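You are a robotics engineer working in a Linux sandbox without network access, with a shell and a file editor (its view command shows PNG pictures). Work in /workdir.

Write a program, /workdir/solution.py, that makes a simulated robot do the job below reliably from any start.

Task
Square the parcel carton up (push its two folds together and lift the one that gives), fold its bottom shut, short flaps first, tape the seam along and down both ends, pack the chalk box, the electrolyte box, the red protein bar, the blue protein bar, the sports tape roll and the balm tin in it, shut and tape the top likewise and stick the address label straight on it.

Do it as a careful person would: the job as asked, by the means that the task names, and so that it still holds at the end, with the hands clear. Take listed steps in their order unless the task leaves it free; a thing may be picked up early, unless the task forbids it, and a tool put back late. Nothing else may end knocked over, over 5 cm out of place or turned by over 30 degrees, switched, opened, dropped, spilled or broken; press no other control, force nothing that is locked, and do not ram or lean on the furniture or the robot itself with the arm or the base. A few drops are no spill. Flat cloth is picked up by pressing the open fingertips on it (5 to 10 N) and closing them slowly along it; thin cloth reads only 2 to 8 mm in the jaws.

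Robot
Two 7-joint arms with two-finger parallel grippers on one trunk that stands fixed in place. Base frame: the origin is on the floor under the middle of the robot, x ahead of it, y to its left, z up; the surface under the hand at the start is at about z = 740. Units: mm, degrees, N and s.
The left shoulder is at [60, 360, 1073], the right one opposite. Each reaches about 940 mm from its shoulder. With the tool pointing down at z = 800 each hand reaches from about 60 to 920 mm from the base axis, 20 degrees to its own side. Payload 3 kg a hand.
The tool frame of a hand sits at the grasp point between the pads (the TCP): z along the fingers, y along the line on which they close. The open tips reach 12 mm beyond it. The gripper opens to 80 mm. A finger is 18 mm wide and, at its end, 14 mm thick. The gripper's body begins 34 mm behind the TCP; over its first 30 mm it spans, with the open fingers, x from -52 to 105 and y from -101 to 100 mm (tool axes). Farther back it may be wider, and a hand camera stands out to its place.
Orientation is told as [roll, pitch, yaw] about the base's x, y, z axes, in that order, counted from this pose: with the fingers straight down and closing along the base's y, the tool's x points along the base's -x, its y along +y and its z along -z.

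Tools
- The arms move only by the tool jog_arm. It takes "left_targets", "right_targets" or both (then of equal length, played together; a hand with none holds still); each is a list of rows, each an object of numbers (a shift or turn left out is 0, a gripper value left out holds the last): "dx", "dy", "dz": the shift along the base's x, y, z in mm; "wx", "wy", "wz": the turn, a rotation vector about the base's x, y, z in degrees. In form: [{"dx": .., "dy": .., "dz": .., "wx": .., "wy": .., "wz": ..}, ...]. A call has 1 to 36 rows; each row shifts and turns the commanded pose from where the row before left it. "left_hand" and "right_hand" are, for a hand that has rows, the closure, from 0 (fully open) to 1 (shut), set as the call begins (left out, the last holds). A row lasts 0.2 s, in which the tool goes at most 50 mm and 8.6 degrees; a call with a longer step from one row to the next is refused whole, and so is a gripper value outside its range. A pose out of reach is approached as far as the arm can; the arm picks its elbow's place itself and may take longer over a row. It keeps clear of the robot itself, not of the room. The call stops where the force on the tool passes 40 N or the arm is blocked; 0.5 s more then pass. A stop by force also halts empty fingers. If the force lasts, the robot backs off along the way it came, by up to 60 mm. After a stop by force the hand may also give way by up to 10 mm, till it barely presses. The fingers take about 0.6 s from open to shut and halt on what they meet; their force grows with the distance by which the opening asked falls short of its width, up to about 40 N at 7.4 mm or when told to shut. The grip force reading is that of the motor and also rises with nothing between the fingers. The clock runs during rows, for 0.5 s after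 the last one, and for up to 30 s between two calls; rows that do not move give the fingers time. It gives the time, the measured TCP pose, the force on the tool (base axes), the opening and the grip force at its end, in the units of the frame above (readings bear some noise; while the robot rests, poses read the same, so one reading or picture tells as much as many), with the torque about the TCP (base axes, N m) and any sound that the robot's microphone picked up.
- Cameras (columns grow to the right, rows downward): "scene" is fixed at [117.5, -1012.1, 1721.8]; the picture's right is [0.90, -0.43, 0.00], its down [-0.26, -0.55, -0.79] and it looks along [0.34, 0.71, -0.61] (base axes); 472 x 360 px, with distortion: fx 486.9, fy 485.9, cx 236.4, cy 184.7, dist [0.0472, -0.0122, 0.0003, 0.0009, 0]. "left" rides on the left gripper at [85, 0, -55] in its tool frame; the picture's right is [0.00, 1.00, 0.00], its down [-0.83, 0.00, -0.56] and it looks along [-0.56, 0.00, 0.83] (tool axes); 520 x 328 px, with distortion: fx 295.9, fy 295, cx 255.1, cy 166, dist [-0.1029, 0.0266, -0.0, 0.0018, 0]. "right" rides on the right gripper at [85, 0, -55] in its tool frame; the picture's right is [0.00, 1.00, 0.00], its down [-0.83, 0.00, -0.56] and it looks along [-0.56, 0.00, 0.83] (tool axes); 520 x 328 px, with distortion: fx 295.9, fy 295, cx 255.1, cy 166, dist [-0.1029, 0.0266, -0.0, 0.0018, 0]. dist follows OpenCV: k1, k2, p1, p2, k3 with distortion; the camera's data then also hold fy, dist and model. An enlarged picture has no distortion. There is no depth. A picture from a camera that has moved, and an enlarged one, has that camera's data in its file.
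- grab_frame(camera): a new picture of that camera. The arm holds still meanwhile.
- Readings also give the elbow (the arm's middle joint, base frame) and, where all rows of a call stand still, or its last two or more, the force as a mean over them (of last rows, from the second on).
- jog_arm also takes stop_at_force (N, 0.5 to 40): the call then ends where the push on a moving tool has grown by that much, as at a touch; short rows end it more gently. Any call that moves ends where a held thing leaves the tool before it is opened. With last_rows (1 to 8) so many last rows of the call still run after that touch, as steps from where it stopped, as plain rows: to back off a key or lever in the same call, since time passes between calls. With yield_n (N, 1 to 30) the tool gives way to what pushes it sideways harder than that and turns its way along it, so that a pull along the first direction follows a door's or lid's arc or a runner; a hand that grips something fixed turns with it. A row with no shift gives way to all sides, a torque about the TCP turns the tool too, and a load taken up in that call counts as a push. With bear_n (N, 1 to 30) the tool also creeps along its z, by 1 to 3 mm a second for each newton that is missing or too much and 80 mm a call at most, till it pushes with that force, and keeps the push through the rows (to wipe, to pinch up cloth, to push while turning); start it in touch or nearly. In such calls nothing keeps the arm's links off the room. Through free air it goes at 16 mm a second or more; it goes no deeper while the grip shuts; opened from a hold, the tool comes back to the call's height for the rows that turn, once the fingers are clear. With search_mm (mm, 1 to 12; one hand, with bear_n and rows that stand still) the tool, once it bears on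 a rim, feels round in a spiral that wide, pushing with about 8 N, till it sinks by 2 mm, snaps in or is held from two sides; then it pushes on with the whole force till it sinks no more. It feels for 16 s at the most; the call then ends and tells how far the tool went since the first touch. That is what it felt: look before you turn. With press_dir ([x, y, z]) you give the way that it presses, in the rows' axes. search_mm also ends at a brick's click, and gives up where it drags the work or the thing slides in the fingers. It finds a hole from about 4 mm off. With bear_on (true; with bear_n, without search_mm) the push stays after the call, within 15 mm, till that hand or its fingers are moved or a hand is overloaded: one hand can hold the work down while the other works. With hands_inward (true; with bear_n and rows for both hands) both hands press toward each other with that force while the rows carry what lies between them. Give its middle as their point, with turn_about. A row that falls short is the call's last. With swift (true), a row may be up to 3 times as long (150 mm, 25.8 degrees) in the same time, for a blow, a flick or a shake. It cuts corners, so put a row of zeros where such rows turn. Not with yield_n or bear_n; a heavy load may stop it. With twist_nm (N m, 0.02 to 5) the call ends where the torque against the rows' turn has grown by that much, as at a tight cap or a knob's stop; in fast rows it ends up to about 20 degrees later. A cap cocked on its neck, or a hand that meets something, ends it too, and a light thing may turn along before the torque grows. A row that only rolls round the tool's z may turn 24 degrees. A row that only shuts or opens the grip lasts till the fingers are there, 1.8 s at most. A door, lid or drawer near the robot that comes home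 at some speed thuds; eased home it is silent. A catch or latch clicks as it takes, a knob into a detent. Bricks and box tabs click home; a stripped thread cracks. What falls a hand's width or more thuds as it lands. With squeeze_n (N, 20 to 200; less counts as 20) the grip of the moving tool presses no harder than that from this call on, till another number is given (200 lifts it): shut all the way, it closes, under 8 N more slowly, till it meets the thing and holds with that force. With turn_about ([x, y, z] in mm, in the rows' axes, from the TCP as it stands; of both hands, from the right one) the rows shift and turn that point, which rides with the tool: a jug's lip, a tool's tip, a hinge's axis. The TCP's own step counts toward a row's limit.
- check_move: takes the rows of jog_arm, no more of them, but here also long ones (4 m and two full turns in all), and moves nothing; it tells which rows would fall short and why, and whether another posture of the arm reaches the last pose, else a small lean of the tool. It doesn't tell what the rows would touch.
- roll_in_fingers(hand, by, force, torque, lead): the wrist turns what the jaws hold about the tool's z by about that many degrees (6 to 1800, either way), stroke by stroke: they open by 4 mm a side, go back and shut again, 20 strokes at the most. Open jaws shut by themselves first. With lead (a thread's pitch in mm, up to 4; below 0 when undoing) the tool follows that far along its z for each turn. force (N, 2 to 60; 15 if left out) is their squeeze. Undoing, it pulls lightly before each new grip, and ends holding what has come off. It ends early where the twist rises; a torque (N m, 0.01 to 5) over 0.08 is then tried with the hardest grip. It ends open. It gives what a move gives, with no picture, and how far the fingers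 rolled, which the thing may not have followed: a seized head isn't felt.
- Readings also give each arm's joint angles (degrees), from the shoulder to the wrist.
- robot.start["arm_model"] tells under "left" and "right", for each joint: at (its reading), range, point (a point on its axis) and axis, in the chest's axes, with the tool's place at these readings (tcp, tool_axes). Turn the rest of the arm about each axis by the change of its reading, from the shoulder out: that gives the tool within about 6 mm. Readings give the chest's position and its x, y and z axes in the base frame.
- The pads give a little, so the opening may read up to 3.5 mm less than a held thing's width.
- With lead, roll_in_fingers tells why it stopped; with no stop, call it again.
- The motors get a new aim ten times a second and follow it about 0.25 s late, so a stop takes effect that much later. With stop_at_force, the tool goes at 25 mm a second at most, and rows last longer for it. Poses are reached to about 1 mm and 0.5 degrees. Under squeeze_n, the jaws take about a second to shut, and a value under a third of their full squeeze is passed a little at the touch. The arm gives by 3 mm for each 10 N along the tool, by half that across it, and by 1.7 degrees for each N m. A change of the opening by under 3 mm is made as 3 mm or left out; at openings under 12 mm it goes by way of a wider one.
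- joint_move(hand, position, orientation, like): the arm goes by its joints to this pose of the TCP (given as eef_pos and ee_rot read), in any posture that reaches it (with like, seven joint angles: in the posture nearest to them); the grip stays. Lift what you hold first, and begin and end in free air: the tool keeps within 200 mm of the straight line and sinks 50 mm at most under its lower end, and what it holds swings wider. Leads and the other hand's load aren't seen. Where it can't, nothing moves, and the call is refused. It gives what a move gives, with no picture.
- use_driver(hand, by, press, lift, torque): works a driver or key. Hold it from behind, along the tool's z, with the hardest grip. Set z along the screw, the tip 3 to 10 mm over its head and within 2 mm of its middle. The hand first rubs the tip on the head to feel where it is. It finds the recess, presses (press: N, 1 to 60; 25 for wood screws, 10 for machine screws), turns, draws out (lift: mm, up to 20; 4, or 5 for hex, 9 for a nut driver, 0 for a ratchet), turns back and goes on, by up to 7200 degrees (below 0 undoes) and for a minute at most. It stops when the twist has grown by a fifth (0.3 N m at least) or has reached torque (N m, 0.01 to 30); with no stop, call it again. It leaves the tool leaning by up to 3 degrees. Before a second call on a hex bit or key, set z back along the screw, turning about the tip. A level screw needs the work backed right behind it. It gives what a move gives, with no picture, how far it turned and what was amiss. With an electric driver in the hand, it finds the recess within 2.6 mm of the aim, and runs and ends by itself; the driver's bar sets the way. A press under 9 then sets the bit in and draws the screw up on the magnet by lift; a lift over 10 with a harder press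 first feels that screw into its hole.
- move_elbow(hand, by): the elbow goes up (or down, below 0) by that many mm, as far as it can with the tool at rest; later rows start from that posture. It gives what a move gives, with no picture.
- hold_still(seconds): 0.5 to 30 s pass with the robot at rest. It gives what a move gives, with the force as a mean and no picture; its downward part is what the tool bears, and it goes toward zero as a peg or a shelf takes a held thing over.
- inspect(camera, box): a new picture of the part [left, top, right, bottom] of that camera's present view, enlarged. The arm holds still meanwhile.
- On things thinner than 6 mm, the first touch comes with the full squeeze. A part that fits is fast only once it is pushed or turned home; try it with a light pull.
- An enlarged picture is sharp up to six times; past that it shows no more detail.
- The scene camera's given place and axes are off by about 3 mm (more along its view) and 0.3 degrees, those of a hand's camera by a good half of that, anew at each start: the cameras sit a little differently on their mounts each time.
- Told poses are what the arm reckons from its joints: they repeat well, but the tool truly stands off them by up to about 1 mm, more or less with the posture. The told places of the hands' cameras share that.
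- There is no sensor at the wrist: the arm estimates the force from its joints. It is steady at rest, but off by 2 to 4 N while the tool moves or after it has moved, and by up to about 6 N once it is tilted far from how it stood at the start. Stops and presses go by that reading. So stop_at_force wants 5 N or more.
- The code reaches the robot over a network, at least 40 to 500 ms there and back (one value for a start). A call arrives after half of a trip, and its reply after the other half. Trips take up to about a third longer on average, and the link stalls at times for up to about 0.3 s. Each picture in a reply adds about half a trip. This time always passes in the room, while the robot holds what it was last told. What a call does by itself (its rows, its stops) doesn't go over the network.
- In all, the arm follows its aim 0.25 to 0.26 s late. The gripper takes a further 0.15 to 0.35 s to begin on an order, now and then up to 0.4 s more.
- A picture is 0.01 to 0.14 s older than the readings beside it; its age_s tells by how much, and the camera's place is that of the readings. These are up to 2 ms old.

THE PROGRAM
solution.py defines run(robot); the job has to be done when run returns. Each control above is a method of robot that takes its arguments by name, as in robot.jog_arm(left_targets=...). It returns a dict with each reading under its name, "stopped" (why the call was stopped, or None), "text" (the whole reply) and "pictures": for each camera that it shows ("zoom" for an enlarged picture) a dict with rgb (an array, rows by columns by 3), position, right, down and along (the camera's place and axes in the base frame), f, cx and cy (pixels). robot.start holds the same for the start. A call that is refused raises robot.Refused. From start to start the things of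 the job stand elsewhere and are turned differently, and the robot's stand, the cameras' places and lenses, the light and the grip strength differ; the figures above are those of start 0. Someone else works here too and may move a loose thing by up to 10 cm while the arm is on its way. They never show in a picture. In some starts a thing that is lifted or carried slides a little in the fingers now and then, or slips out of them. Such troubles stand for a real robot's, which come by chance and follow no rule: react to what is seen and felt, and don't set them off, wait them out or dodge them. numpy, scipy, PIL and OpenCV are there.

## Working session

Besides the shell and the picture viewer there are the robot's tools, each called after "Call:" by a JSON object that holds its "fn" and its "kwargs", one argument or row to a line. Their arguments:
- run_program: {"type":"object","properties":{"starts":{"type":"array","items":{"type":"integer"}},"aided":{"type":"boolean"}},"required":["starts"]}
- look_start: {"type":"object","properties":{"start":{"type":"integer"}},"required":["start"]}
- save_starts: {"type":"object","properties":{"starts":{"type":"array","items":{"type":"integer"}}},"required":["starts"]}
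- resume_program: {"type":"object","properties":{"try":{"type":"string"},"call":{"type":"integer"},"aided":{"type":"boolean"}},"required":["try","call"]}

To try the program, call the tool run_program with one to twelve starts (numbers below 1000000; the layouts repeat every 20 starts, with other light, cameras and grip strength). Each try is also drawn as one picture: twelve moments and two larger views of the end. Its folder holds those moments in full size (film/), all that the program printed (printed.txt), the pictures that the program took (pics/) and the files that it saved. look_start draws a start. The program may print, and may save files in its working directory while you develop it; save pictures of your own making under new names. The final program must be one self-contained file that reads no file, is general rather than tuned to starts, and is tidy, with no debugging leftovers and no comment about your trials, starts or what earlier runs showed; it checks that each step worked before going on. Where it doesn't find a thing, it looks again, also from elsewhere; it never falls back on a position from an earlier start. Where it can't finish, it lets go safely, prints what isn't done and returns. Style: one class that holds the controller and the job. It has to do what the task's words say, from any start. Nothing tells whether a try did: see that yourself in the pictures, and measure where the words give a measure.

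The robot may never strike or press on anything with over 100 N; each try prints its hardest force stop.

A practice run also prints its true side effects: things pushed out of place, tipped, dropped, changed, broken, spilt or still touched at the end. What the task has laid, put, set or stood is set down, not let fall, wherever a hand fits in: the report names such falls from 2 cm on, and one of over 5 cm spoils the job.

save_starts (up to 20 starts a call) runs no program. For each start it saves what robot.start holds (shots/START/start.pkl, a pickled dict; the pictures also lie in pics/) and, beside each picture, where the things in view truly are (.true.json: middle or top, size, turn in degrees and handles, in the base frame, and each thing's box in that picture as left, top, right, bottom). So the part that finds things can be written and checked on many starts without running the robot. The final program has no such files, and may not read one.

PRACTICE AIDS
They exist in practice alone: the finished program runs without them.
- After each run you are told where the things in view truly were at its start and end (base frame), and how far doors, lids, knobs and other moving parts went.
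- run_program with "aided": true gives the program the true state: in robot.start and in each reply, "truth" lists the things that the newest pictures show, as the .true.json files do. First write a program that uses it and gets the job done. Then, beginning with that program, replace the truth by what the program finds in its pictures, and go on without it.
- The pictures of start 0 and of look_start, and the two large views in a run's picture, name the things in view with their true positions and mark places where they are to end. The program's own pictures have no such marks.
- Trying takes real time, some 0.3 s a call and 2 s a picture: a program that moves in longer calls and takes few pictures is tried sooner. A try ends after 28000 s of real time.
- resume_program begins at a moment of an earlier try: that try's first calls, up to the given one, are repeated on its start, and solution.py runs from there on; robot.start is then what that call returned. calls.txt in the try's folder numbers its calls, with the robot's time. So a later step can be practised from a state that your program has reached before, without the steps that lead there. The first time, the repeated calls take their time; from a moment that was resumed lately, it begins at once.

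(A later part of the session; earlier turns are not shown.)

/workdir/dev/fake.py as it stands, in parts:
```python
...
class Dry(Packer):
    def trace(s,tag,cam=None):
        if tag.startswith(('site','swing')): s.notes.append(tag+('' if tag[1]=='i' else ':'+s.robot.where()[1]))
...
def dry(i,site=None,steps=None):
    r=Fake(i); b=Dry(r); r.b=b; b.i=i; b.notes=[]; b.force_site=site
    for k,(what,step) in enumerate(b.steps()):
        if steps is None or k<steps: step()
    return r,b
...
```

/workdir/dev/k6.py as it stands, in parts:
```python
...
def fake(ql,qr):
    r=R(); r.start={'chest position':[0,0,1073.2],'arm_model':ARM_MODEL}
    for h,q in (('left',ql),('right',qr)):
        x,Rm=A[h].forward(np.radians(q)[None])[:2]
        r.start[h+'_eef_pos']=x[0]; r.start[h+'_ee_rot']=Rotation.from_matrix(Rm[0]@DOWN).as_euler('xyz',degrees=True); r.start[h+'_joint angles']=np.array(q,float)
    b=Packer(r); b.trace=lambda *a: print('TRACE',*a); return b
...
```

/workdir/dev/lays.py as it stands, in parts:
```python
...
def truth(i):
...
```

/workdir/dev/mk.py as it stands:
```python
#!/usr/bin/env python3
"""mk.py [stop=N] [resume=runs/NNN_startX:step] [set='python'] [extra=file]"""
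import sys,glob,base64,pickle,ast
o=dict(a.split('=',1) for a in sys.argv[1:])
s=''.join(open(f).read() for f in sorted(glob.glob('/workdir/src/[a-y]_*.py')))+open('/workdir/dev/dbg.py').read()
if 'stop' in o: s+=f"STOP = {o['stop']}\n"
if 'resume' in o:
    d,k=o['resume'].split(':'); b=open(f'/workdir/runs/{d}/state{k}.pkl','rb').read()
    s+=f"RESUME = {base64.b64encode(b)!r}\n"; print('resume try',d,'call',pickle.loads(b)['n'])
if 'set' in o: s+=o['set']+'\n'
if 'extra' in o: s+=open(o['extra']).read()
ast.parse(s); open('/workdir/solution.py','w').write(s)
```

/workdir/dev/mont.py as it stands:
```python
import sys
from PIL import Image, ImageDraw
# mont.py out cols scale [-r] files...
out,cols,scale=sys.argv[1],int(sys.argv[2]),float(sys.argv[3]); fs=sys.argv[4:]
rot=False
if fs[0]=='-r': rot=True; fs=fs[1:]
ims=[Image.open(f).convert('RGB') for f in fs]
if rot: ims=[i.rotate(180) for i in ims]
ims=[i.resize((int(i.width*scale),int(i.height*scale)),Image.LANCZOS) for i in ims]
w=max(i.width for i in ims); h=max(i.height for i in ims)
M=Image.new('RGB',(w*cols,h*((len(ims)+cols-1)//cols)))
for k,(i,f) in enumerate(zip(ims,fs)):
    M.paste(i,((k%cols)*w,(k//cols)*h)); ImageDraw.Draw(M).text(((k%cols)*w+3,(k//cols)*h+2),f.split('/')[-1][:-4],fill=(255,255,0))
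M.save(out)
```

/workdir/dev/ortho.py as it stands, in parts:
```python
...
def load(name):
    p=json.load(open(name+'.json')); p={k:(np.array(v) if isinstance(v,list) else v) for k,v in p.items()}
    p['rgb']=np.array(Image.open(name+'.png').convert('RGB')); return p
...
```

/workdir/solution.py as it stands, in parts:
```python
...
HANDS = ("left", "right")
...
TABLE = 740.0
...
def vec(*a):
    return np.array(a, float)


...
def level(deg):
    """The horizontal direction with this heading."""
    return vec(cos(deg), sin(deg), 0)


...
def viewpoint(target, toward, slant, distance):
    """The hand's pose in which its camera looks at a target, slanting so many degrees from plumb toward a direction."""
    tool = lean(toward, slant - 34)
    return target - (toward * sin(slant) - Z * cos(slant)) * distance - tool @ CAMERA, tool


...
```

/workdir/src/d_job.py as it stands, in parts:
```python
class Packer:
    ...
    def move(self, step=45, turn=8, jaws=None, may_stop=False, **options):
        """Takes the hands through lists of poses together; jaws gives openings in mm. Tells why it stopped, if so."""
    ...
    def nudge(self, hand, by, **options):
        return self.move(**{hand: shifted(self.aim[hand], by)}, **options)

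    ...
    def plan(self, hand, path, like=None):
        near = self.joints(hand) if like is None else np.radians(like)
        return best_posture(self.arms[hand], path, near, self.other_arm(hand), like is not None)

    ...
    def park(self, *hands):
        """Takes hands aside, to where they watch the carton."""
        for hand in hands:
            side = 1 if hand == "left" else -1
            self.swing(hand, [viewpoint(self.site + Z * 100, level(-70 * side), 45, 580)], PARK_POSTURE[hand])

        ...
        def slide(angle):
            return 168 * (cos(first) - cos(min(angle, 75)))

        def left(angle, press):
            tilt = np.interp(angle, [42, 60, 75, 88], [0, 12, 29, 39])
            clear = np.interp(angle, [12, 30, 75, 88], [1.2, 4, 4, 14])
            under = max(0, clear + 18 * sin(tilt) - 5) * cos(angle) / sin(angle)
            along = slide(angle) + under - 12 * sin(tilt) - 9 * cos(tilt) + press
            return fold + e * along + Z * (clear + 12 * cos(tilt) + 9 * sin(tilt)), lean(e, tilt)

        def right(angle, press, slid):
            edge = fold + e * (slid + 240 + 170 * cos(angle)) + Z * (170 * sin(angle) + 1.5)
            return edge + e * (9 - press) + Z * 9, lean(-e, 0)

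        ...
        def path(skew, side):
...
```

```bash
cd /workdir && cat > /tmp/a.py <<'EOF'
import sys; sys.argv=sys.argv[:1]
exec(open('/workdir/dev/fake.py').read().split("if __name__")[0])
r,b=dry(4,steps=1)
for site in ((520,-20),(570,-25),(470,-80),(560,60)):
  for h,side in zip(HANDS,(1,-1)):
    for hd in (70,55,40):
        p=viewpoint(vec(*site,TABLE) + Z * 100, level(-hd * side), 45, 580)
        room,q=b.plan(h,[p]); print(site,h,hd,p[0].round(),round(room),np.degrees(q).round())
EOF
python3 /tmp/a.py
```

```text
(520, -20) left 70 [ 412.  277. 1212.] 38 [  8. -39.   0. 136.  10.  78. -64.]
(520, -20) left 55 [ 339.  239. 1212.] 32 [-23. -60.  24. 142.  31.  90. -63.]
(520, -20) left 40 [ 278.  183. 1212.] 29 [-11. -70.  26. 145.  31.  93. -36.]
(520, -20) right 70 [ 412. -317. 1212.] 38 [ 13. -41.  -9. 136.   4.  79. -64.]
(520, -20) right 55 [ 339. -279. 1212.] 29 [ -1. -55.   8. 145.  15.  84. -52.]
(520, -20) right 40 [ 278. -223. 1212.] 27 [-15. -72.  22. 147.  29.  94. -42.]
(570, -25) left 70 [ 462.  272. 1212.] 45 [ 13. -30.  -4. 129.   8.  75. -62.]
(570, -25) left 55 [ 389.  234. 1212.] 35 [  9. -44.   6. 139.  12.  76. -43.]
(570, -25) left 40 [ 328.  178. 1212.] 32 [ -3. -56.  23. 142.  24.  82. -30.]
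(570, -25) right 70 [ 462. -322. 1212.] 44 [ 12. -31.  -9. 130.   6.  77. -67.]
(570, -25) right 55 [ 389. -284. 1212.] 34 [  5. -46.   3. 140.  10.  78. -50.]
(570, -25) right 40 [ 328. -228. 1212.] 29 [  0. -57.  15. 145.  18.  82. -32.]
(470, -80) left 70 [ 362.  217. 1212.] 21 [-96.  65. 143. 138. -32.  89. -10.]
(470, -80) left 55 [ 289.  179. 1212.] 30 [-14. -67.  27. 144.  34.  93. -52.]
(470, -80) left 40 [ 228.  123. 1212.] 30 [  7. -68.  27. 144.  29.  89. -17.]
(470, -80) right 70 [ 362. -377. 1212.] 33 [  3. -49.  -9. 141.   4.  85. -73.]
(470, -80) right 55 [ 289. -339. 1212.] 25 [  5. -66.  -4. 149.   5.  90. -52.]
(470, -80) right 40 [ 228. -283. 1212.] 21 [ 10. -78.   4. 152.   9.  95. -27.]
(560, 60) left 70 [ 452.  357. 1212.] 43 [ 10. -33. -11. 131.   4.  78. -71.]
(560, 60) left 55 [ 379.  319. 1212.] 21 [-111.   70.  143.  139.  -34.   93.   -9.]
(560, 60) left 40 [ 318.  263. 1212.] 29 [-23. -66.  22. 145.  28.  91. -50.]
(560, 60) right 70 [ 452. -237. 1212.] 44 [ 18. -31.  -4. 130.   7.  75. -57.]
(560, 60) right 55 [ 379. -199. 1212.] 35 [ 35. -43.  -8. 139.  -1.  74. -26.]
(560, 60) right 40 [ 318. -143. 1212.] 33 [ -1. -55.  26. 141.  26.  82. -25.]
```

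```bash
cd /workdir && python3 - <<'EOF'
import re
p='src/c_see.py'; s=open(p).read()
s=re.sub(r'PARK_POSTURE = .*','PARK_POSTURE = (10, -38, -4, 135, 6, 78, -64)',s); open(p,'w').write(s)
p='src/d_job.py'; s=open(p).read()
s=s.replace('PARK_POSTURE[hand]','PARK_POSTURE'); open(p,'w').write(s)
EOF
(python3 dev/fake.py 0 1 2 3 4 5 6 7 8 9 > /tmp/f1.txt 2>&1 &) ; OMP_NUM_THREADS=1 python3 dev/fake.py 10 11 12 13 14 15 16 17 18 19 > /tmp/f2.txt 2>&1; sleep 5; cat /tmp/f1.txt /tmp/f2.txt; dev/mk.py stop=4
```

```text
Traceback (most recent call last):
  File "/workdir/dev/fake.py", line 78, in <module>
    t0=time.time(); r,b=dry(i)
                        ~~~^^^
  File "/workdir/dev/fake.py", line 74, in dry
    if steps is None or k<steps: step()
                                 ~~~~^^
  File "/workdir/dev/fake.py", line 65, in survey
    s.poses={'carton':vec(*F['flat']),'tape gun':vec(*F['gun']),'label':vec(*F['label']),'leaflet':vec(*F['leaflet']),**{n:vec(*T[n]['centre'][:2],T[n]['yaw']) for n in ITEMS}}
                                                                                                        ~^^^^^^^^^^^
KeyError: 'leaflet'
10 site [530. -45.] room 12 items 116 edge 384 t999 calls 444 cpu11 
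     open_tube.l.blue=-0 open_tube.r.tape=-3 park.l.PLAN=-9 park.l.JOINT=-9 fold_long.l.JOINT=2 fold_long.r.JOINT=-4 tape.r.PLAN=-59 pick.l.PLAN=5 pick.l.JOINT=5 stick_label.l.PLAN=-13
11 site [495. -35.] room 16 items 116 edge 323 t988 calls 442 cpu11 
     open_tube.r.tape=-3 park.l.PLAN=-9 park.l.JOINT=-9 stand_up.l.PLAN=-6 stand_up.l.JOINT=-7 fold_long.l.JOINT=2 fold_long.r.JOINT=-4 tape.r.PLAN=-58 pick.l.leaflet=-8 stick_label.l.PLAN=-13
12 site [580.  -5.] room 12 items 101 edge 436 t989 calls 439 cpu9 
     open_tube.l.red=-7 open_tube.l.blue=-15 open_tube.r.tape=-3 park.l.PLAN=-9 park.l.JOINT=-9 fold_long.l.JOINT=2 fold_long.r.JOINT=-4 tape.r.PLAN=-57 tape.r.JOINT=6 stick_label.l.PLAN=-13
13 site [525.  95.] room 0 items 62 edge 322 t1008 calls 451 cpu10 
     park.l.PLAN=-9 park.l.JOINT=-9 fold_long.l.JOINT=2 fold_long.r.JOINT=-4 fold_long.r.leaflet=-22 fold_long.r.leaflet/arm=-11 tape.r.PLAN=-59 tape.r.JOINT=-6 tape.l.JOINT=-1 tip_over.r.leaflet=-20 tip_over.r.leaflet/arm=-13 pick.l.PLAN=5 pick.l.JOINT=3 stick_label.l.PLAN=-13
14 site [505.  85.] room 12 items 135 edge 324 t992 calls 441 cpu9 
     open_tube.r.tape=-3 park.l.PLAN=-9 park.l.JOINT=-9 fold_long.l.JOINT=2 fold_long.r.JOINT=-4 tape.r.PLAN=-59 tape.r.JOINT=-7 tape.l.JOINT=3 stick_label.l.PLAN=-13
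15 site [535. -20.] room 60 items 125 edge 386 t1006 calls 443 cpu10 
     open_tube.r.tape=-3 park.l.PLAN=-9 park.l.JOINT=-9 fold_long.l.JOINT=2 fold_long.r.JOINT=-4 tape.r.PLAN=-57 pick.l.PLAN=1 pick.l.JOINT=0 take_label.r.PLAN=0 take_label.r.JOINT=-8 stick_label.l.PLAN=-13
16 site [530.  35.] room 12 items 176 edge 326 t1014 calls 443 cpu10 
     open_tube.r.tape=-3 park.l.PLAN=-9 park.l.JOINT=-9 fold_long.l.JOINT=2 fold_long.r.JOINT=-4 tape.r.PLAN=-57 pick.l.PLAN=0 pick.l.JOINT=0 stick_label.l.PLAN=-13
17 site [535.  25.] room 13 items 130 edge 388 t987 calls 443 cpu10 
     open_tube.r.tape=-3 park.l.PLAN=-9 park.l.JOINT=-9 fold_long.l.JOINT=2 fold_long.r.JOINT=-4 tape.r.PLAN=-56 stick_label.l.PLAN=-13
18 site [530.  65.] room 11 items 108 edge 387 t999 calls 433 cpu10 
     open_tube.r.tape=-3 park.l.PLAN=-9 park.l.JOINT=-9 fold_long.l.JOINT=2 fold_long.r.JOINT=-4 tape.r.PLAN=-58 tape.r.JOINT=-1 tape.l.JOINT=3 stick_label.l.PLAN=-13
19 site [515. -10.] room 12 items 176 edge 322 t975 calls 437 cpu10 
     park.l.PLAN=-9 park.l.JOINT=-9 fold_long.l.JOINT=2 fold_long.r.JOINT=-4 tape.r.PLAN=-57 pick.l.PLAN=2 pick.l.JOINT=0 stick_label.l.PLAN=-13
```

```bash
cd /workdir && python3 - <<'EOF'
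import sys,pickle,numpy as np; sys.path.insert(0,'dev'); import lays
F=pickle.load(open('dev/found.pkl','rb'))
for i in range(20):
    t=lays.truth(i).get('leaflet')
    print(i,F[i]['foot'],np.round(F[i].get('leaflet',0)),t and (t['centre'],t['yaw']))
    if t: F[i]['leaflet']=np.array([*t['centre'][:2],t['yaw']+90.])
    elif 'leaflet' not in F[i]: F[i]['leaflet']=np.array([F[i]['foot']+96.,-50,0])
pickle.dump(F,open('dev/found.pkl','wb'))
EOF
```

```text
0 900 0 None
1 828 0 ([919.0, -65.0, 873.0], -90.0)
2 900 0 None
3 766 [ 641. -110.   17.] ([878.0, -144.0, 873.0], -84.0)
4 758 [858. -49.   0.] ([857.0, -25.0, 873.0], -90.0)
5 900 0 None
6 709 [808. -48.   0.] ([807.0, -25.0, 873.0], -90.0)
7 689 [788.  82.   0.] None
8 900 0 None
9 713 [808.  24.   0.] ([807.0, 25.0, 873.0], -90.0)
10 864 [960. -79.   0.] None
11 797 [908. -73.   5.] None
12 883 [987. -91.   3.] None
13 712 [811. -42.  -0.] ([807.0, -25.0, 873.0], -90.0)
14 811 [917.  97.  -3.] ([914.0, 96.0, 873.0], -93.0)
15 883 [ 983. -105.    0.] None
16 764 [864. -27.   0.] ([857.0, -25.0, 873.0], -90.0)
17 770 [871.  48.   1.] ([866.0, 47.0, 873.0], -89.0)
18 840 [935. -73.  -1.] None
19 739 [ 843. -102.   -2.] ([839.0, -98.0, 873.0], -92.0)
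```

Call:
{"fn": "run_program", "kwargs": {
  "starts": [24,20],
  "aided": true
}}

```text
start 24: the program ran to its end; ended at 328 s after 155 calls; force stops 0; side effects: none; picture: runs/079_start24/film.png
truly, at the start (base frame, mm): parcel carton middle [488.0, 65.0, 742.0], turned -90.0 degrees; chalk box middle [519.0, 475.0, 757.0], turned 150.0 degrees; parcel carton inside top [443.0, 65.0, 828.0], turned -90.0 degrees; electrolyte box middle [626.0, 402.0, 753.0], turned -99.0 degrees; red protein bar middle [570.0, 239.0, 749.0], turned -102.0 degrees; blue protein bar middle [410.0, 431.0, 749.0], turned -109.0 degrees; sports tape roll middle [677.0, 268.0, 752.0], turned -38.0 degrees; balm tin middle [513.0, 369.0, 751.0], turned -104.0 degrees; address label middle [563.0, -465.0, 815.0], turned -90.0 degrees; parcel carton back top flap middle [582.0, -105.0, 752.0], turned to 0.0 degrees (shut 90.0, open 0.0); parcel carton back wall middle [488.0, -105.0, 752.0], turned to 178.0 degrees (shut 90.0, open 0.0); parcel carton front top flap middle [582.0, 65.0, 742.0], turned to 0.0 degrees (shut 90.0, open 0.0); parcel carton left top flap middle [578.0, 100.0, 749.0], turned to 0.0 degrees (shut 90.0, open 0.0); parcel carton left wall middle [488.0, 100.0, 749.0], turned to 2.0 degrees (shut 90.0, open 0.0); parcel carton right wall middle [488.0, -140.0, 745.0], turned to 2.0 degrees (shut 90.0, open 0.0); parcel carton back bottom flap middle [394.0, -105.0, 752.0], turned to 0.0 degrees (shut 90.0, open 0.0)
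truly, at the end (base frame, mm): parcel carton middle [369.0, -23.0, 876.0], turned -64.0 degrees; chalk box middle [519.0, 475.0, 757.0], turned 150.0 degrees; parcel carton inside top [447.0, 15.0, 921.0], turned -64.0 degrees; electrolyte box middle [626.0, 402.0, 753.0], turned -99.0 degrees; red protein bar middle [570.0, 244.0, 749.0], turned -101.0 degrees; blue protein bar middle [410.0, 431.0, 749.0], turned -109.0 degrees; sports tape roll middle [677.0, 268.0, 752.0], turned -38.0 degrees; balm tin middle [513.0, 369.0, 751.0], turned -104.0 degrees; address label middle [563.0, -465.0, 815.0], turned -90.0 degrees; parcel carton left bottom flap middle [396.0, 118.0, 966.0], turned to 1.4 degrees (shut 90.0, open 0.0); parcel carton right bottom flap middle [504.0, -99.0, 966.0], turned to 0.1 degrees (shut 90.0, open 0.0); parcel carton front bottom flap middle [369.0, -23.0, 970.0], turned to 0.3 degrees (shut 90.0, open 0.0); parcel carton left wall middle [395.0, 119.0, 876.0], turned to 86.0 degrees (shut 90.0, open 0.0); parcel carton back bottom flap middle [530.0, 44.0, 970.0], turned to -0.2 degrees (shut 90.0, open 0.0); parcel carton right wall middle [504.0, -99.0, 876.0], turned to 86.0 degrees (shut 90.0, open 0.0)
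truly, parts that move: parcel carton back top flap turns from 90 (shut) to 0 (open) degrees: 0 at the start, 0 to 0.2 on the way, 0.2 at the end; parcel carton back wall turns from 90 (shut) to 0 (open) degrees: 178 at the start, 48.3 to 178 on the way, 94 at the end; parcel carton front top flap turns from 90 (shut) to 0 (open) degrees: 0 at the start, 0 to 0.4 on the way, 0.4 at the end; parcel carton left top flap turns from 90 (shut) to 0 (open) degrees: 0 at the start, 0 to 0 on the way, 0 at the end; parcel carton left wall turns from 90 (shut) to 0 (open) degrees: 2 at the start, 2 to 131.7 on the way, 86 at the end; parcel carton right wall turns from 90 (shut) to 0 (open) degrees: 2 at the start, 2 to 131.7 on the way, 86 at the end; parcel carton back bottom flap turns from 90 (shut) to 0 (open) degrees: 0 at the start, -2 to 0.1 on the way, -0.2 at the end; parcel carton left bottom flap turns from 90 (shut) to 0 (open) degrees: 0 at the start, -0.3 to 1.4 on the way, 1.4 at the end
Could not fold the bottom shut: left hand out of reach, approached as far as the arm can: row 2 (row 2: the arm would meet the robot's body; short by 15.0 mm and 0.0 degrees). Not done: fold the bottom shut, tape the bottom, turn the carton over, pack the chalk box, pack the electrolyte box, pack the red protein bar, pack the blue protein bar, pack the sports tape roll, pack the balm tin, fold the top shut, tape the top, stick the label on.

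start 20: the program ran to its end; ended at 384 s after 189 calls; force stops 0; side effects: starter back bottom is still touched; starter front bottom is still touched; picture: runs/079_start20/film.png
truly, at the start (base frame, mm): parcel carton middle [511.0, 104.0, 742.0], turned -73.0 degrees; chalk box middle [691.0, 191.0, 757.0], turned -91.0 degrees; parcel carton inside top [469.0, 90.0, 828.0], turned -73.0 degrees; electrolyte box middle [543.0, 334.0, 753.0], turned 51.0 degrees; red protein bar middle [706.0, 300.0, 749.0], turned -167.0 degrees; blue protein bar middle [786.0, 417.0, 749.0], turned -5.0 degrees; sports tape roll middle [580.0, 469.0, 752.0], turned 17.0 degrees; balm tin middle [642.0, 392.0, 751.0], turned 94.0 degrees; address label middle [665.0, -468.0, 815.0], turned -75.0 degrees; parcel carton back bottom flap middle [472.0, -86.0, 752.0], turned to 0.0 degrees (shut 90.0, open 0.0); parcel carton right bottom flap middle [486.0, -119.0, 745.0], turned to -0.0 degrees (shut 90.0, open 0.0); parcel carton front bottom flap middle [422.0, 76.0, 742.0], turned to 0.0 degrees (shut 90.0, open 0.0); parcel carton back wall middle [562.0, -59.0, 752.0], turned to 178.0 degrees (shut 90.0, open 0.0); parcel carton left bottom flap middle [415.0, 110.0, 749.0], turned to 0.0 degrees (shut 90.0, open 0.0); parcel carton right wall middle [572.0, -92.0, 745.0], turned to 2.0 degrees (shut 90.0, open 0.0); parcel carton left wall middle [501.0, 137.0, 749.0], turned to 2.0 degrees (shut 90.0, open 0.0)
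truly, at the end (base frame, mm): parcel carton middle [451.0, 0.0, 876.0], turned -65.0 degrees; chalk box middle [691.0, 191.0, 757.0], turned -91.0 degrees; parcel carton inside top [530.0, 36.0, 921.0], turned -65.0 degrees; electrolyte box middle [543.0, 334.0, 753.0], turned 51.0 degrees; red protein bar middle [706.0, 300.0, 749.0], turned -167.0 degrees; blue protein bar middle [786.0, 417.0, 749.0], turned -5.0 degrees; sports tape roll middle [580.0, 469.0, 752.0], turned 17.0 degrees; balm tin middle [642.0, 392.0, 751.0], turned 94.0 degrees; address label middle [665.0, -468.0, 815.0], turned -75.0 degrees; parcel carton left bottom flap middle [497.0, 108.0, 923.0], turned to 89.9 degrees (shut 90.0, open 0.0); parcel carton left wall middle [479.0, 147.0, 876.0], turned to 89.9 degrees (shut 90.0, open 0.0); parcel carton back bottom flap middle [570.0, 54.0, 927.0], turned to 90.2 degrees (shut 90.0, open 0.0); parcel carton front bottom flap middle [490.0, 18.0, 927.0], turned to 90.2 degrees (shut 90.0, open 0.0); parcel carton back wall middle [609.0, 72.0, 876.0], turned to 90.1 degrees (shut 90.0, open 0.0); parcel carton left top flap middle [479.0, 147.0, 787.0], turned to 0.0 degrees (shut 90.0, open 0.0); parcel carton right bottom flap middle [563.0, -35.0, 923.0], turned to 89.9 degrees (shut 90.0, open 0.0)
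truly, parts that move: parcel carton back bottom flap turns from 90 (shut) to 0 (open) degrees: 0 at the start, -2 to 90.2 on the way, 90.2 at the end; parcel carton right bottom flap turns from 90 (shut) to 0 (open) degrees: -0 at the start, -0.1 to 119.6 on the way, 89.9 at the end; parcel carton front bottom flap turns from 90 (shut) to 0 (open) degrees: 0 at the start, -1.3 to 90.2 on the way, 90.2 at the end; parcel carton back wall turns from 90 (shut) to 0 (open) degrees: 178 at the start, 47 to 178 on the way, 90.1 at the end; parcel carton left bottom flap turns from 90 (shut) to 0 (open) degrees: 0 at the start, -0.2 to 120.4 on the way, 89.9 at the end; parcel carton right wall turns from 90 (shut) to 0 (open) degrees: 2 at the start, 2 to 133 on the way, 89.9 at the end; parcel carton left wall turns from 90 (shut) to 0 (open) degrees: 2 at the start, 2 to 133 on the way, 89.9 at the end; parcel carton back top flap turns from 90 (shut) to 0 (open) degrees: 0 at the start, -0.4 to 1.1 on the way, 0.4 at the end
```

```bash
cd /workdir; for d in runs/079*; do echo $d; cat $d/log.txt; done
```

```text
runs/079_start20
== find the things step 0 #0 t0
2   see FLAT q1.00 [538, 21, -73] err 2.4 -1.8 0.5 
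3   see tape gun q0.97 [627, -261, -18]  
4   see leaflet q1.00 [960, 3, 1]  
5   see label q0.98 [666, -467, 15] err 1.3 0.5 -0.4 
6   see balm tin q0.91 [645, 392, 0] err 3.2 0.2 -4.2 
7   see sports tape roll q0.84 [581, 470, 0] err 1.2 0.5 -17.0 
8   see blue protein bar q0.86 [784, 417, 175] err -1.7 0.5 -0.1 
9   see red protein bar q0.94 [706, 300, 12] err -0.4 0.3 -0.5 
10   see electrolyte box q0.94 [545, 334, 52] err 2.3 -0.4 0.7 
11   see chalk box q0.94 [693, 190, 90] err 2.3 -0.5 0.8 
12 site [535.  40.] room 14 items 118 edge 385 #10 t9  L [-1,1,0] o80 m53 R [-2,0,-2] o80 m75
== open the carton step 1 #10 t9
14   see FLAT q0.99 [536, 23, -73] err -0.1 0.7 0.2 
15   see FLAT q0.97 [534, 23, -73] err -1.4 0.0 -0.0 
16 pressed #28 t34 [512, 104, 742] -73.0 0 kw=178 lw=2 rw=2 L [-4,3,13] o64 m33 R [-6,-3,15] o6 m53
17 slid #30 t36 [508, 120, 742] -73.0 0 kw=178 lw=2 rw=2 L [2,-2,10] o64 m31 R [3,-5,16] o6 m54
18   see FLAT q0.97 [530, 42, -74] err -3.0 0.9 -0.7 
19 open #39 t53 [545, 1, 750] -73.0 4 kw=93 lw=87 rw=87 L [-1,3,0] o64 m21 R [0,0,-1] o6 m51
20   see LYING q0.99 [567, -67, -73, 33] 148 
21   see LYING q0.99 [565, -67, -74, 34] 32 148 32 
22   see LYING q0.99 [564, -69, -74, 34] 32 32 148 
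23 open #69 t120 [574, -95, 750] -74.0 4 kw=94 lw=86 rbf=1 rw=86 L [0,6,2] o64 m23 R [0,-2,9] o6 m51
24   see LYING q0.99 [590, -142, -73, 45] 136 
== square it step 2 #80 t156
26   see LYING q0.99 [591, -140, -72, 44] 136 44 44 
27 left pinched #90 t171 [570, -84, 742] -73.0 0 kw=136 lw=44 rbf=1 rw=44 L [0,1,-2] o3 m48 R [0,-1,1] o6 m40
28 turned #92 t178 [449, 43, 880] -65.0 88 kbf=-2 kw=127 lw=53 rbf=1 rw=53 L [1,0,0] o3 m59 R [0,0,0] o6 m40
29 stands #97 t184 [447, 46, 876] -65.0 90 kw=129 lw=51 rbf=1 rw=51 L [-1,2,1] o40 m65 R [0,0,0] o6 m40
30   see STANDING q0.98 [534, 27, 115, 50] 51 51 
31   see STANDING q0.98 [533, 27, 116, 52] 51 51 129 
32 pinched #114 t205 [446, 45, 877] -64.0 90 kw=128 lw=52 rw=52 L [-1,1,1] o3 m36 R [0,0,0] o3 m60
33 square #120 t245 [453, 7, 876] -65.0 90 kw=92 lw=88 rw=88 L [0,0,-1] o40 m42 R [0,1,-1] o40 m67
34   see STANDING q0.99 [535, 38, 115, 91] 88 88 
== fold the bottom shut step 3 #126 t253
36   see OPEN189 q0.99 [535, 39, 115, 0, 1, 3, 5] err 1.7 -0.8 0.3 
37   see OPEN189 q0.99 [529, 35, 115, 9, -5, 3, 5] err -4.1 -4.5 -0.2 
38 short #142 t274 [452, 0, 876] -66.0 90 kw=90 lbf=120 lw=90 rbf=119 rw=90 L [0,-4,4] o0 m33 R [0,7,2] o0 m64
39 shortoff #145 t298 [452, -1, 876] -65.0 90 fbf=-1 kw=90 lbf=72 lw=90 rbf=72 rw=90 L [0,1,2] o0 m23 R [0,0,-2] o0 m73
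40   see HALF189 q0.97 [535, 36, 116, -2, 3] err 4.0 1.0 0.7 
41   see HALF189 q0.89 [531, 37, 115, -3, -1] err 0.4 1.6 0.1 
42 hold #166 t326 [452, -1, 876] -65.0 90 ftf=1 kw=90 lbf=92 lw=90 rbf=92 rw=90 L [-1,0,4] o80 m64 R [-1,0,-1] o3 m48
43 f1 #174 t355 [451, -1, 876] -65.0 90 fbf=38 ftf=1 kbf=-2 kw=90 lbf=86 lw=90 rbf=86 rw=90 L [0,1,3] o80 m32 R [1,1,-2] o30 m44
44 f2 #183 t374 [452, 0, 876] -65.0 90 fbf=46 kbf=45 ktf=1 kw=90 lbf=87 lw=90 rbf=87 rw=90 L [0,1,8] o80 m28 R [0,0,0] o3 m63
45 shut #189 t383 [451, 0, 876] -65.0 90 fbf=90 ftf=2 kbf=90 kw=90 lbf=90 lw=90 rbf=90 L [0,3,15] o66 m28 R [-1,1,0] o30 m72
== tape the bottom step 4 #189 t383
end t383 cpu 13
runs/079_start24
== find the things step 0 #0 t0
2   see FLAT q1.00 [486, -21, -90] err -1.5 -1.4 0.5 
3   see tape gun q0.97 [485, -306, 2]  
4   see leaflet q0.99 [857, -27, 0]  
5   see label q0.98 [562, -466, 0] err -1.2 -1.2 0.0 
6   see balm tin q0.91 [513, 369, 0] err -0.0 -0.1 13.9 
7   see sports tape roll q0.80 [676, 267, 0] err -1.3 -0.7 37.9 
8   see blue protein bar q0.79 [409, 433, 71] err -1.1 1.6 0.3 
9   see red protein bar q0.95 [567, 235, 78] err -3.1 -3.9 -0.1 
10   see electrolyte box q0.95 [625, 402, 81] err -1.3 -0.3 -0.1 
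11   see chalk box q0.92 [517, 476, 149] err -1.6 1.1 -1.2 
12 site [450.  15.] room 13 items 113 edge 269 #10 t12  L [-1,0,0] o80 m54 R [0,0,-1] o80 m75
== open the carton step 1 #10 t12
14   see FLAT q0.99 [489, -18, -90] err 0.6 1.7 0.2 
15   see FLAT q0.97 [487, -19, -91] err -1.4 1.3 -1.3 
16 pressed #28 t41 [489, 65, 742] -90.0 0 kw=178 lw=2 rw=2 L [-3,3,13] o64 m36 R [-6,-4,21] o6 m31
17 slid #30 t43 [490, 78, 742] -90.0 0 kw=178 lw=2 rw=2 L [0,-3,11] o64 m35 R [0,-10,18] o6 m33
18   see FLAT q0.97 [487, -3, -92] err -1.3 1.6 -1.1 
19 open #39 t62 [489, -48, 751] -91.0 4 kw=92 lw=88 rw=88 L [-1,0,-2] o64 m34 R [0,-3,-1] o6 m28
20   see LYING q0.99 [490, -118, -91, 37] 143 37 
21   see LYING q0.99 [488, -118, -92, 39] 37 143 37 
22   see LYING q0.99 [487, -119, -91, 38] 37 37 143 
23 open #69 t134 [488, -148, 743] -91.0 0 kw=96 lw=84 rw=84 L [0,-1,1] o64 m32 R [0,-3,1] o6 m23
24   see LYING q0.99 [489, -184, -89, 45] 135 45 
== square it step 2 #80 t173
26   see LYING q1.00 [490, -180, -89, 45] 135 45 
27 left pinched #90 t190 kw=135 lw=45 rw=45 L [1,0,-1] o3 m49 R [1,-2,1] o6 m31
28 turned #92 t197 [363, 20, 880] -65.0 88 kbf=-2 kw=127 lw=53 rw=53 L [-1,0,-1] o3 m46 R [0,-2,0] o6 m31
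29 stands #97 t204 [361, 22, 876] -65.0 90 kw=128 lw=52 rw=52 L [0,-2,-1] o40 m52 R [1,-2,0] o6 m31
30   see STANDING q0.98 [448, 4, 115, 51] 52 52 
31   see STANDING q0.98 [446, 4, 115, 54] 52 52 128 
32 pinched #114 t230 [359, 20, 876] -64.0 90 kw=127 lw=53 rw=53 L [0,0,0] o3 m25 R [-1,0,0] o3 m41
33 square #120 t271 [368, -18, 876] -64.0 90 kw=94 lw=86 rw=86 L [-1,-2,1] o40 m31 R [-1,0,1] o40 m49
34   see STANDING q0.99 [451, 14, 117, 87] 86 86 
== fold the bottom shut step 3 #126 t280
36   see OPEN189 q0.99 [451, 12, 117, -1, 1, 4, 9] err 2.8 -2.6 1.4 
      plan left room 2 [ 375.  211. 1093.]
37   see OPEN189 q0.99 [445, 7, 116, 8, -5, 5, 7] err -4.0 -7.0 0.1 
GIVE UP run:513 fold:930 fold_short:949 _move2:1373 move:566 Trouble("left hand out of reach, approached as far as the arm can: row 2 (row 2: the arm would meet the robot's body; short by 15.0 mm and 0.0 degrees)")
38 trouble #143 t305 [368, -18, 876] -64.0 90 lw=86 rw=86 L [0,-2,0] o0 m0 R [1,-1,-1] o0 m55
39 trouble #144 t305 [368, -18, 876] -64.0 90 lw=86 rw=86 L [0,-2,0] o0 m0 R [1,-1,-1] o0 m55
left [ 373.  208. 1042.] [-119.   70.  116.  174.  -50.   32.   73.]
40 trouble #145 t305 [368, -18, 876] -64.0 90 kw=94 lw=86 rw=86 L [0,-2,0] o0 m0 R [1,-1,-1] o0 m55
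right [ 556. -174. 1026.] [ 12.   7.  -5. 119.  42.  75. -38.]
end t328 cpu 12
```

```bash
cd /workdir && python3 dev/mont.py /tmp/m.png 2 0.8 runs/079_start24/s036_carton.png runs/079_start24/s037_carton.png runs/079_start20/s040_carton.png runs/079_start20/s041_carton.png; grep -H -A3 "^open" runs/05[5-9]*/log.txt runs/06[0-9]*/log.txt | cut -c1-170 | head -30
```

```text
runs/056_start1/log.txt:open t17 [544, -135, 751] -91.0 4 kw=92 lw=88 L [0,0,1] o64 m37 R [0,-2,0] o6 m30
runs/056_start1/log.txt:opened t47 [545, -133, 742] -90.0 0 kw=135 lw=45 L [1,-1,2] o64 m55 R [-2,1,-1] o6 m34
runs/056_start1/log.txt-   A [546. -10. 740.] front wall [ 546. -130.  740.]
runs/056_start1/log.txt-   goal [546. -82. 740.]
runs/056_start1/log.txt-left pinched t65 [542, -135, 743] -90.0 1 kbf=1 kw=134 lw=46 L [-1,2,5] o3 m42 R [-2,1,-1] o6 m35
--
runs/056_start7/log.txt:open t17 [461, -25, 751] -88.0 3 kw=92 lw=88 L [0,1,-3] o64 m25 R [0,-1,1] o6 m23
runs/056_start7/log.txt:opened t49 [459, -12, 742] -86.0 0 kw=135 lw=45 L [0,0,-3] o64 m30 R [0,0,1] o6 m23
runs/056_start7/log.txt-   A [457. 100. 740.] front wall [463. -20. 740.]
runs/056_start7/log.txt-   goal [470.   0. 740.]
runs/056_start7/log.txt-left pinched t70 [458, -14, 743] -86.0 1 kbf=1 kw=134 lw=46 L [-1,-1,-1] o3 m36 R [0,1,1] o6 m35
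--
runs/061_start24/log.txt:open t18 [489, -73, 751] -91.0 4 kw=92 lw=88 rw=88 L [0,-1,-1] o64.0 m29 R [1,-4,0] T[0.18,-0.07,-0.14] o6.4 m22
runs/061_start24/log.txt:opened t50 [488, -71, 742] -90.0 0 kw=135 lw=45 rw=45 L [-1,0,0] o64.0 m39 R [0,0,-1] T[-0.15,0.12,-0.16] o6.4 m24
runs/061_start24/log.txt-left pinched t72 [486, -72, 743] -90.0 1 kbf=1 kw=134 lw=46 rw=46 L [2,-2,-2] o3.3 m55 R [-1,0,1] T[-0.06,-0.1,-0.03] o6.4 m35
runs/061_start24/log.txt-turned t79 [427, -9, 877] -65.0 88 kbf=-2 kw=126 lw=54 rw=54 L [1,0,0] o3.3 m72 R [-1,-1,-1] T[0.06,-0.01,-0.06] o6.4 m35
runs/061_start24/log.txt-stands t86 [425, -4, 876] -65.0 90 kw=128 lw=52 rw=52 L [-1,-1,-1] o40.5 m79 R [-1,-1,-1] T[0.09,-0.07,0.0] o6.4 m35
```

View /tmp/m.png

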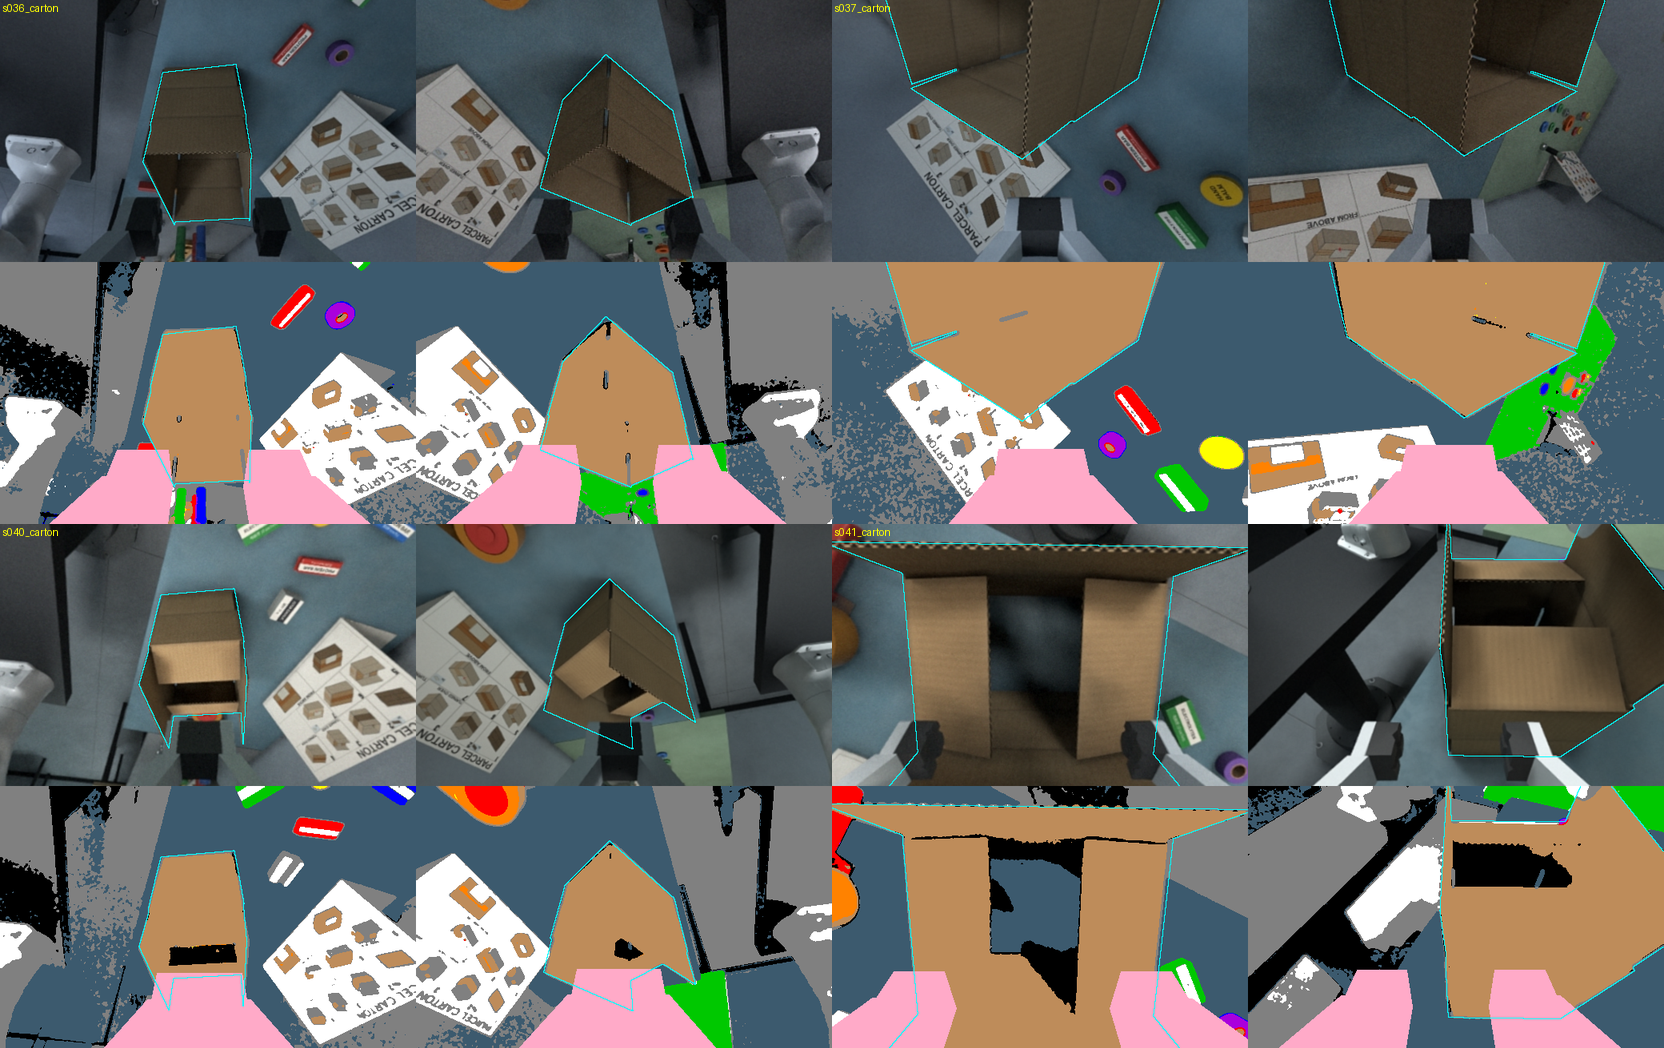

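```bash
cd /workdir && sed -n 28,50p runs/079_start24/calls.txt | tr '\n' ';'; echo; sed -n 1,22p runs/061_start24/calls.txt | tr '\n' ';'; echo; grep -n -A40 "def open_tube" runs/061_start24/solution.py | tail -22; tail -25 runs/061_start24/solution.py
```

```text
28 41.4 s grab_frame;29 43.2 s jog_arm;30 43.5 s grab_frame;31 45.4 s jog_arm;32 46.4 s jog_arm;33 46.7 s grab_frame;34 47.3 s grab_frame;35 48.8 s jog_arm;36 53.4 s jog_arm;37 55.8 s jog_arm;38 62.4 s jog_arm;39 62.8 s grab_frame;40 85.9 s hold_still;41 86.9 s jog_arm;42 90.5 s jog_arm;43 92.3 s jog_arm;44 94.3 s jog_arm;45 97.1 s joint_move;46 98.2 s jog_arm;47 100.2 s joint_move;48 101.3 s jog_arm;49 101.7 s grab_frame;50 102.2 s grab_frame;
1 3.2 s jog_arm;2 4.8 s jog_arm;3 8.8 s jog_arm;4 11.1 s jog_arm;5 17.7 s jog_arm;6 18.0 s grab_frame;7 41.0 s hold_still;8 42.3 s jog_arm;9 45.9 s jog_arm;10 47.7 s jog_arm;11 49.7 s jog_arm;12 50.0 s grab_frame;13 52.8 s joint_move;14 53.8 s jog_arm;15 56.3 s joint_move;16 57.3 s jog_arm;17 59.7 s jog_arm;18 63.9 s joint_move;19 65.7 s jog_arm;20 67.3 s jog_arm;21 68.9 s jog_arm;22 71.5 s jog_arm;
280-            return edge + e * (9 - press) + Z * 8, lean(-e, 0)
281-
282-        beside = left(2, -7), right(2, -7, 0)
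283-        inside = shifted(beside[0], e * 22 + Z * 13), shifted(beside[1], -e * 22 + Z * 17)
284-        self.move(left=shifted(inside[0], Z * 170), right=shifted(inside[1], Z * 170), jaws=dict(left=64, right=6))
285-        self.move(left=shifted(inside[0], Z * 20), right=shifted(inside[1], Z * 20))
286-        self.move(left=[inside[0], shifted(inside[0], -e * 22), beside[0]],
287-                  right=[inside[1], shifted(inside[1], e * 22), beside[1]], step=4)
288-        self.move(left=left(2, 13), right=right(2, 13, 0), step=3)
289-        angles = np.r_[3, 4, 5, 6, 8, 10, 12, np.linspace(15, 75, 20), 78, 81]
290-        presses = np.interp(angles, [6, 12, 25, 45], [13, 6, 3, 1.5])
291-        self.move(left=[left(a, p) for a, p in zip(angles, presses)],
292-                  right=[right(a, p, slide(a)) for a, p in zip(angles, presses)])
293-        self.trace("open")
294-        self.wait(22)
295-        self.move(left=left(75, 0), right=right(75, 0, slide(75)))
296-        self.move(right=[right(a, (a - 75) / 2, slide(75)) for a in np.linspace(70, 40, 7)], step=12)
297-        self.nudge("left", -e * 25, step=6)
298-        self.move(left=(self.aim["left"][0] - e * 25 + Z * 260, lean(e, 0)), right=shifted(self.aim["right"], Z * 160))
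299-        return fold + e * slide(75)
300-
301-    def stand_up(self, middle, e, half, goal, seam):
    s = unit(np.mean(ss, 0)) if ss else s
    log('   pose', c.round(1), round(heading(s), 1), len(cs))
    return c, s
def true_gun(b, near):
    for d in (vec(60, 0, 350), vec(160, 0, 350), vec(0, -60, 380), vec(120, 60, 420)):
        b.swing('right', [(near + d, DOWN)]); g = b.state('right').get('red tape gun') or b.state().get('red tape gun')
        if g: log('   gun', g['centre'], g['yaw']); return vec(*g['centre']), g['yaw']
TORQUE=('right',)
def run(robot):
    b=Packer(robot); c=truth0(robot)['parcel carton']; e=level(c['yaw']); n=np.cross(Z,e); f=vec(*c['centre'][:2],TABLE)+85*e
    try:
        A=b.open_tube(f-205*e,e,-30); b.trace('opened')
        b.park('left'); b.park('right')
        mid=A+e*(120+85*cos(47))+Z*66
        goal=vec(510,-10,TABLE); s=level(115)
        b.stand_up(mid,e,136,goal,115)
        b.true_up(goal,s,51,goal,115)
        c,s=true_pose(b,s,goal)
        b.fold_short(c,s,189,20)
        c,s=true_pose(b,s,c)
        b.fold_long(c,s,189)
        b.take_gun(vec(487,-306,769),2)
        c,s=true_pose(b,s,c) if 0 else (c,s)
        b.tape(c,s,189)
    except Trouble as t: log('TROUBLE',t); b.trace('x')
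```

```bash
cd /workdir && python3 - <<'EOF'
p='/workdir/src/d_job.py'; s=open(p).read()
a='''        self.move(left=left(75, 0), right=right(75, 0, slide(75)))
        self.move(right=[right(a, (a - 75) / 2, slide(75)) for a in np.linspace(70, 40, 7)], step=12)
        self.nudge("left", -e * 25, step=6)
'''
assert a in s
s=s.replace(a,'''        self.trace("held")
        self.move(left=left(75, 0), right=right(75, 0, slide(75)))
        self.trace("75")
        for a in np.linspace(70, 40, 4):
            self.move(right=right(a, (a - 75) / 2, slide(75)), step=12)
            self.trace("back%d" % a)
        self.nudge("left", -e * 25, step=6)
        self.trace("off")
''')
open(p,'w').write(s)
EOF
dev/mk.py stop=2 resume=079_start24:1; python3 dev/mont.py /tmp/m.png 2 1.2 runs/079_start24/t019_open.png runs/079_start24/t023_open.png
```

```text
resume try 079_start24 call 10
```

Call:
{"fn": "resume_program", "kwargs": {
  "try": "079_start24",
  "call": 10,
  "aided": true
}}

```text
start 24: the program ran to its end; ended at 186 s after 90 calls; force stops 0; side effects: none; picture: runs/080_start24/film.png
truly, at the start (base frame, mm): parcel carton middle [488.0, 65.0, 742.0], turned -90.0 degrees; chalk box middle [519.0, 475.0, 757.0], turned 150.0 degrees; parcel carton inside top [443.0, 65.0, 828.0], turned -90.0 degrees; electrolyte box middle [626.0, 402.0, 753.0], turned -99.0 degrees; red protein bar middle [570.0, 239.0, 749.0], turned -102.0 degrees; blue protein bar middle [410.0, 431.0, 749.0], turned -109.0 degrees; sports tape roll middle [677.0, 268.0, 752.0], turned -38.0 degrees; balm tin middle [513.0, 369.0, 751.0], turned -104.0 degrees; address label middle [563.0, -465.0, 815.0], turned -90.0 degrees; parcel carton back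 top flap middle [582.0, -105.0, 752.0], turned to 0.0 degrees (shut 90.0, open 0.0); parcel carton back wall middle [488.0, -105.0, 752.0], turned to 178.0 degrees (shut 90.0, open 0.0); parcel carton front top flap middle [582.0, 65.0, 742.0], turned to 0.0 degrees (shut 90.0, open 0.0); parcel carton left top flap middle [578.0, 100.0, 749.0], turned to 0.0 degrees (shut 90.0, open 0.0); parcel carton left wall middle [488.0, 100.0, 749.0], turned to 2.0 degrees (shut 90.0, open 0.0); parcel carton right wall middle [488.0, -140.0, 745.0], turned to 2.0 degrees (shut 90.0, open 0.0); parcel carton back bottom flap middle [394.0, -105.0, 752.0], turned to 0.0 degrees (shut 90.0, open 0.0)
truly, at the end (base frame, mm): parcel carton middle [483.0, -118.0, 742.0], turned -90.0 degrees; chalk box middle [519.0, 475.0, 757.0], turned 150.0 degrees; parcel carton inside top [438.0, -117.0, 828.0], turned -90.0 degrees; electrolyte box middle [626.0, 402.0, 753.0], turned -99.0 degrees; red protein bar middle [570.0, 243.0, 749.0], turned -102.0 degrees; blue protein bar middle [410.0, 431.0, 749.0], turned -109.0 degrees; sports tape roll middle [677.0, 268.0, 752.0], turned -38.0 degrees; balm tin middle [513.0, 369.0, 751.0], turned -104.0 degrees; address label middle [563.0, -465.0, 815.0], turned -90.0 degrees; parcel carton back bottom flap middle [388.0, -237.0, 866.0], turned to 0.0 degrees (shut 90.0, open 0.0); parcel carton back wall middle [482.0, -237.0, 866.0], turned to 134.8 degrees (shut 90.0, open 0.0); parcel carton right bottom flap middle [392.0, -298.0, 803.0], turned to -0.0 degrees (shut 90.0, open 0.0); parcel carton back top flap middle [576.0, -238.0, 866.0], turned to 0.0 degrees (shut 90.0, open 0.0); parcel carton right wall middle [482.0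, -299.0, 803.0], turned to 45.2 degrees (shut 90.0, open 0.0)
truly, parts that move: parcel carton back top flap turns from 90 (shut) to 0 (open) degrees: 0 at the start, 0 to 0 on the way, 0 at the end; parcel carton back wall turns from 90 (shut) to 0 (open) degrees: 178 at the start, 91.9 to 178 on the way, 134.8 at the end; parcel carton front top flap turns from 90 (shut) to 0 (open) degrees: 0 at the start, 0 to 0 on the way, 0 at the end; parcel carton left top flap turns from 90 (shut) to 0 (open) degrees: 0 at the start, 0 to 0 on the way, 0 at the end; parcel carton left wall turns from 90 (shut) to 0 (open) degrees: 2 at the start, 2 to 88.1 on the way, 45.2 at the end; parcel carton right wall turns from 90 (shut) to 0 (open) degrees: 2 at the start, 2 to 88.1 on the way, 45.2 at the end; parcel carton back bottom flap turns from 90 (shut) to 0 (open) degrees: 0 at the start, 0 to 0 on the way, 0 at the end; parcel carton left bottom flap turns from 90 (shut) to 0 (open) degrees: 0 at the start, 0 to 0 on the way, 0 at the end
```

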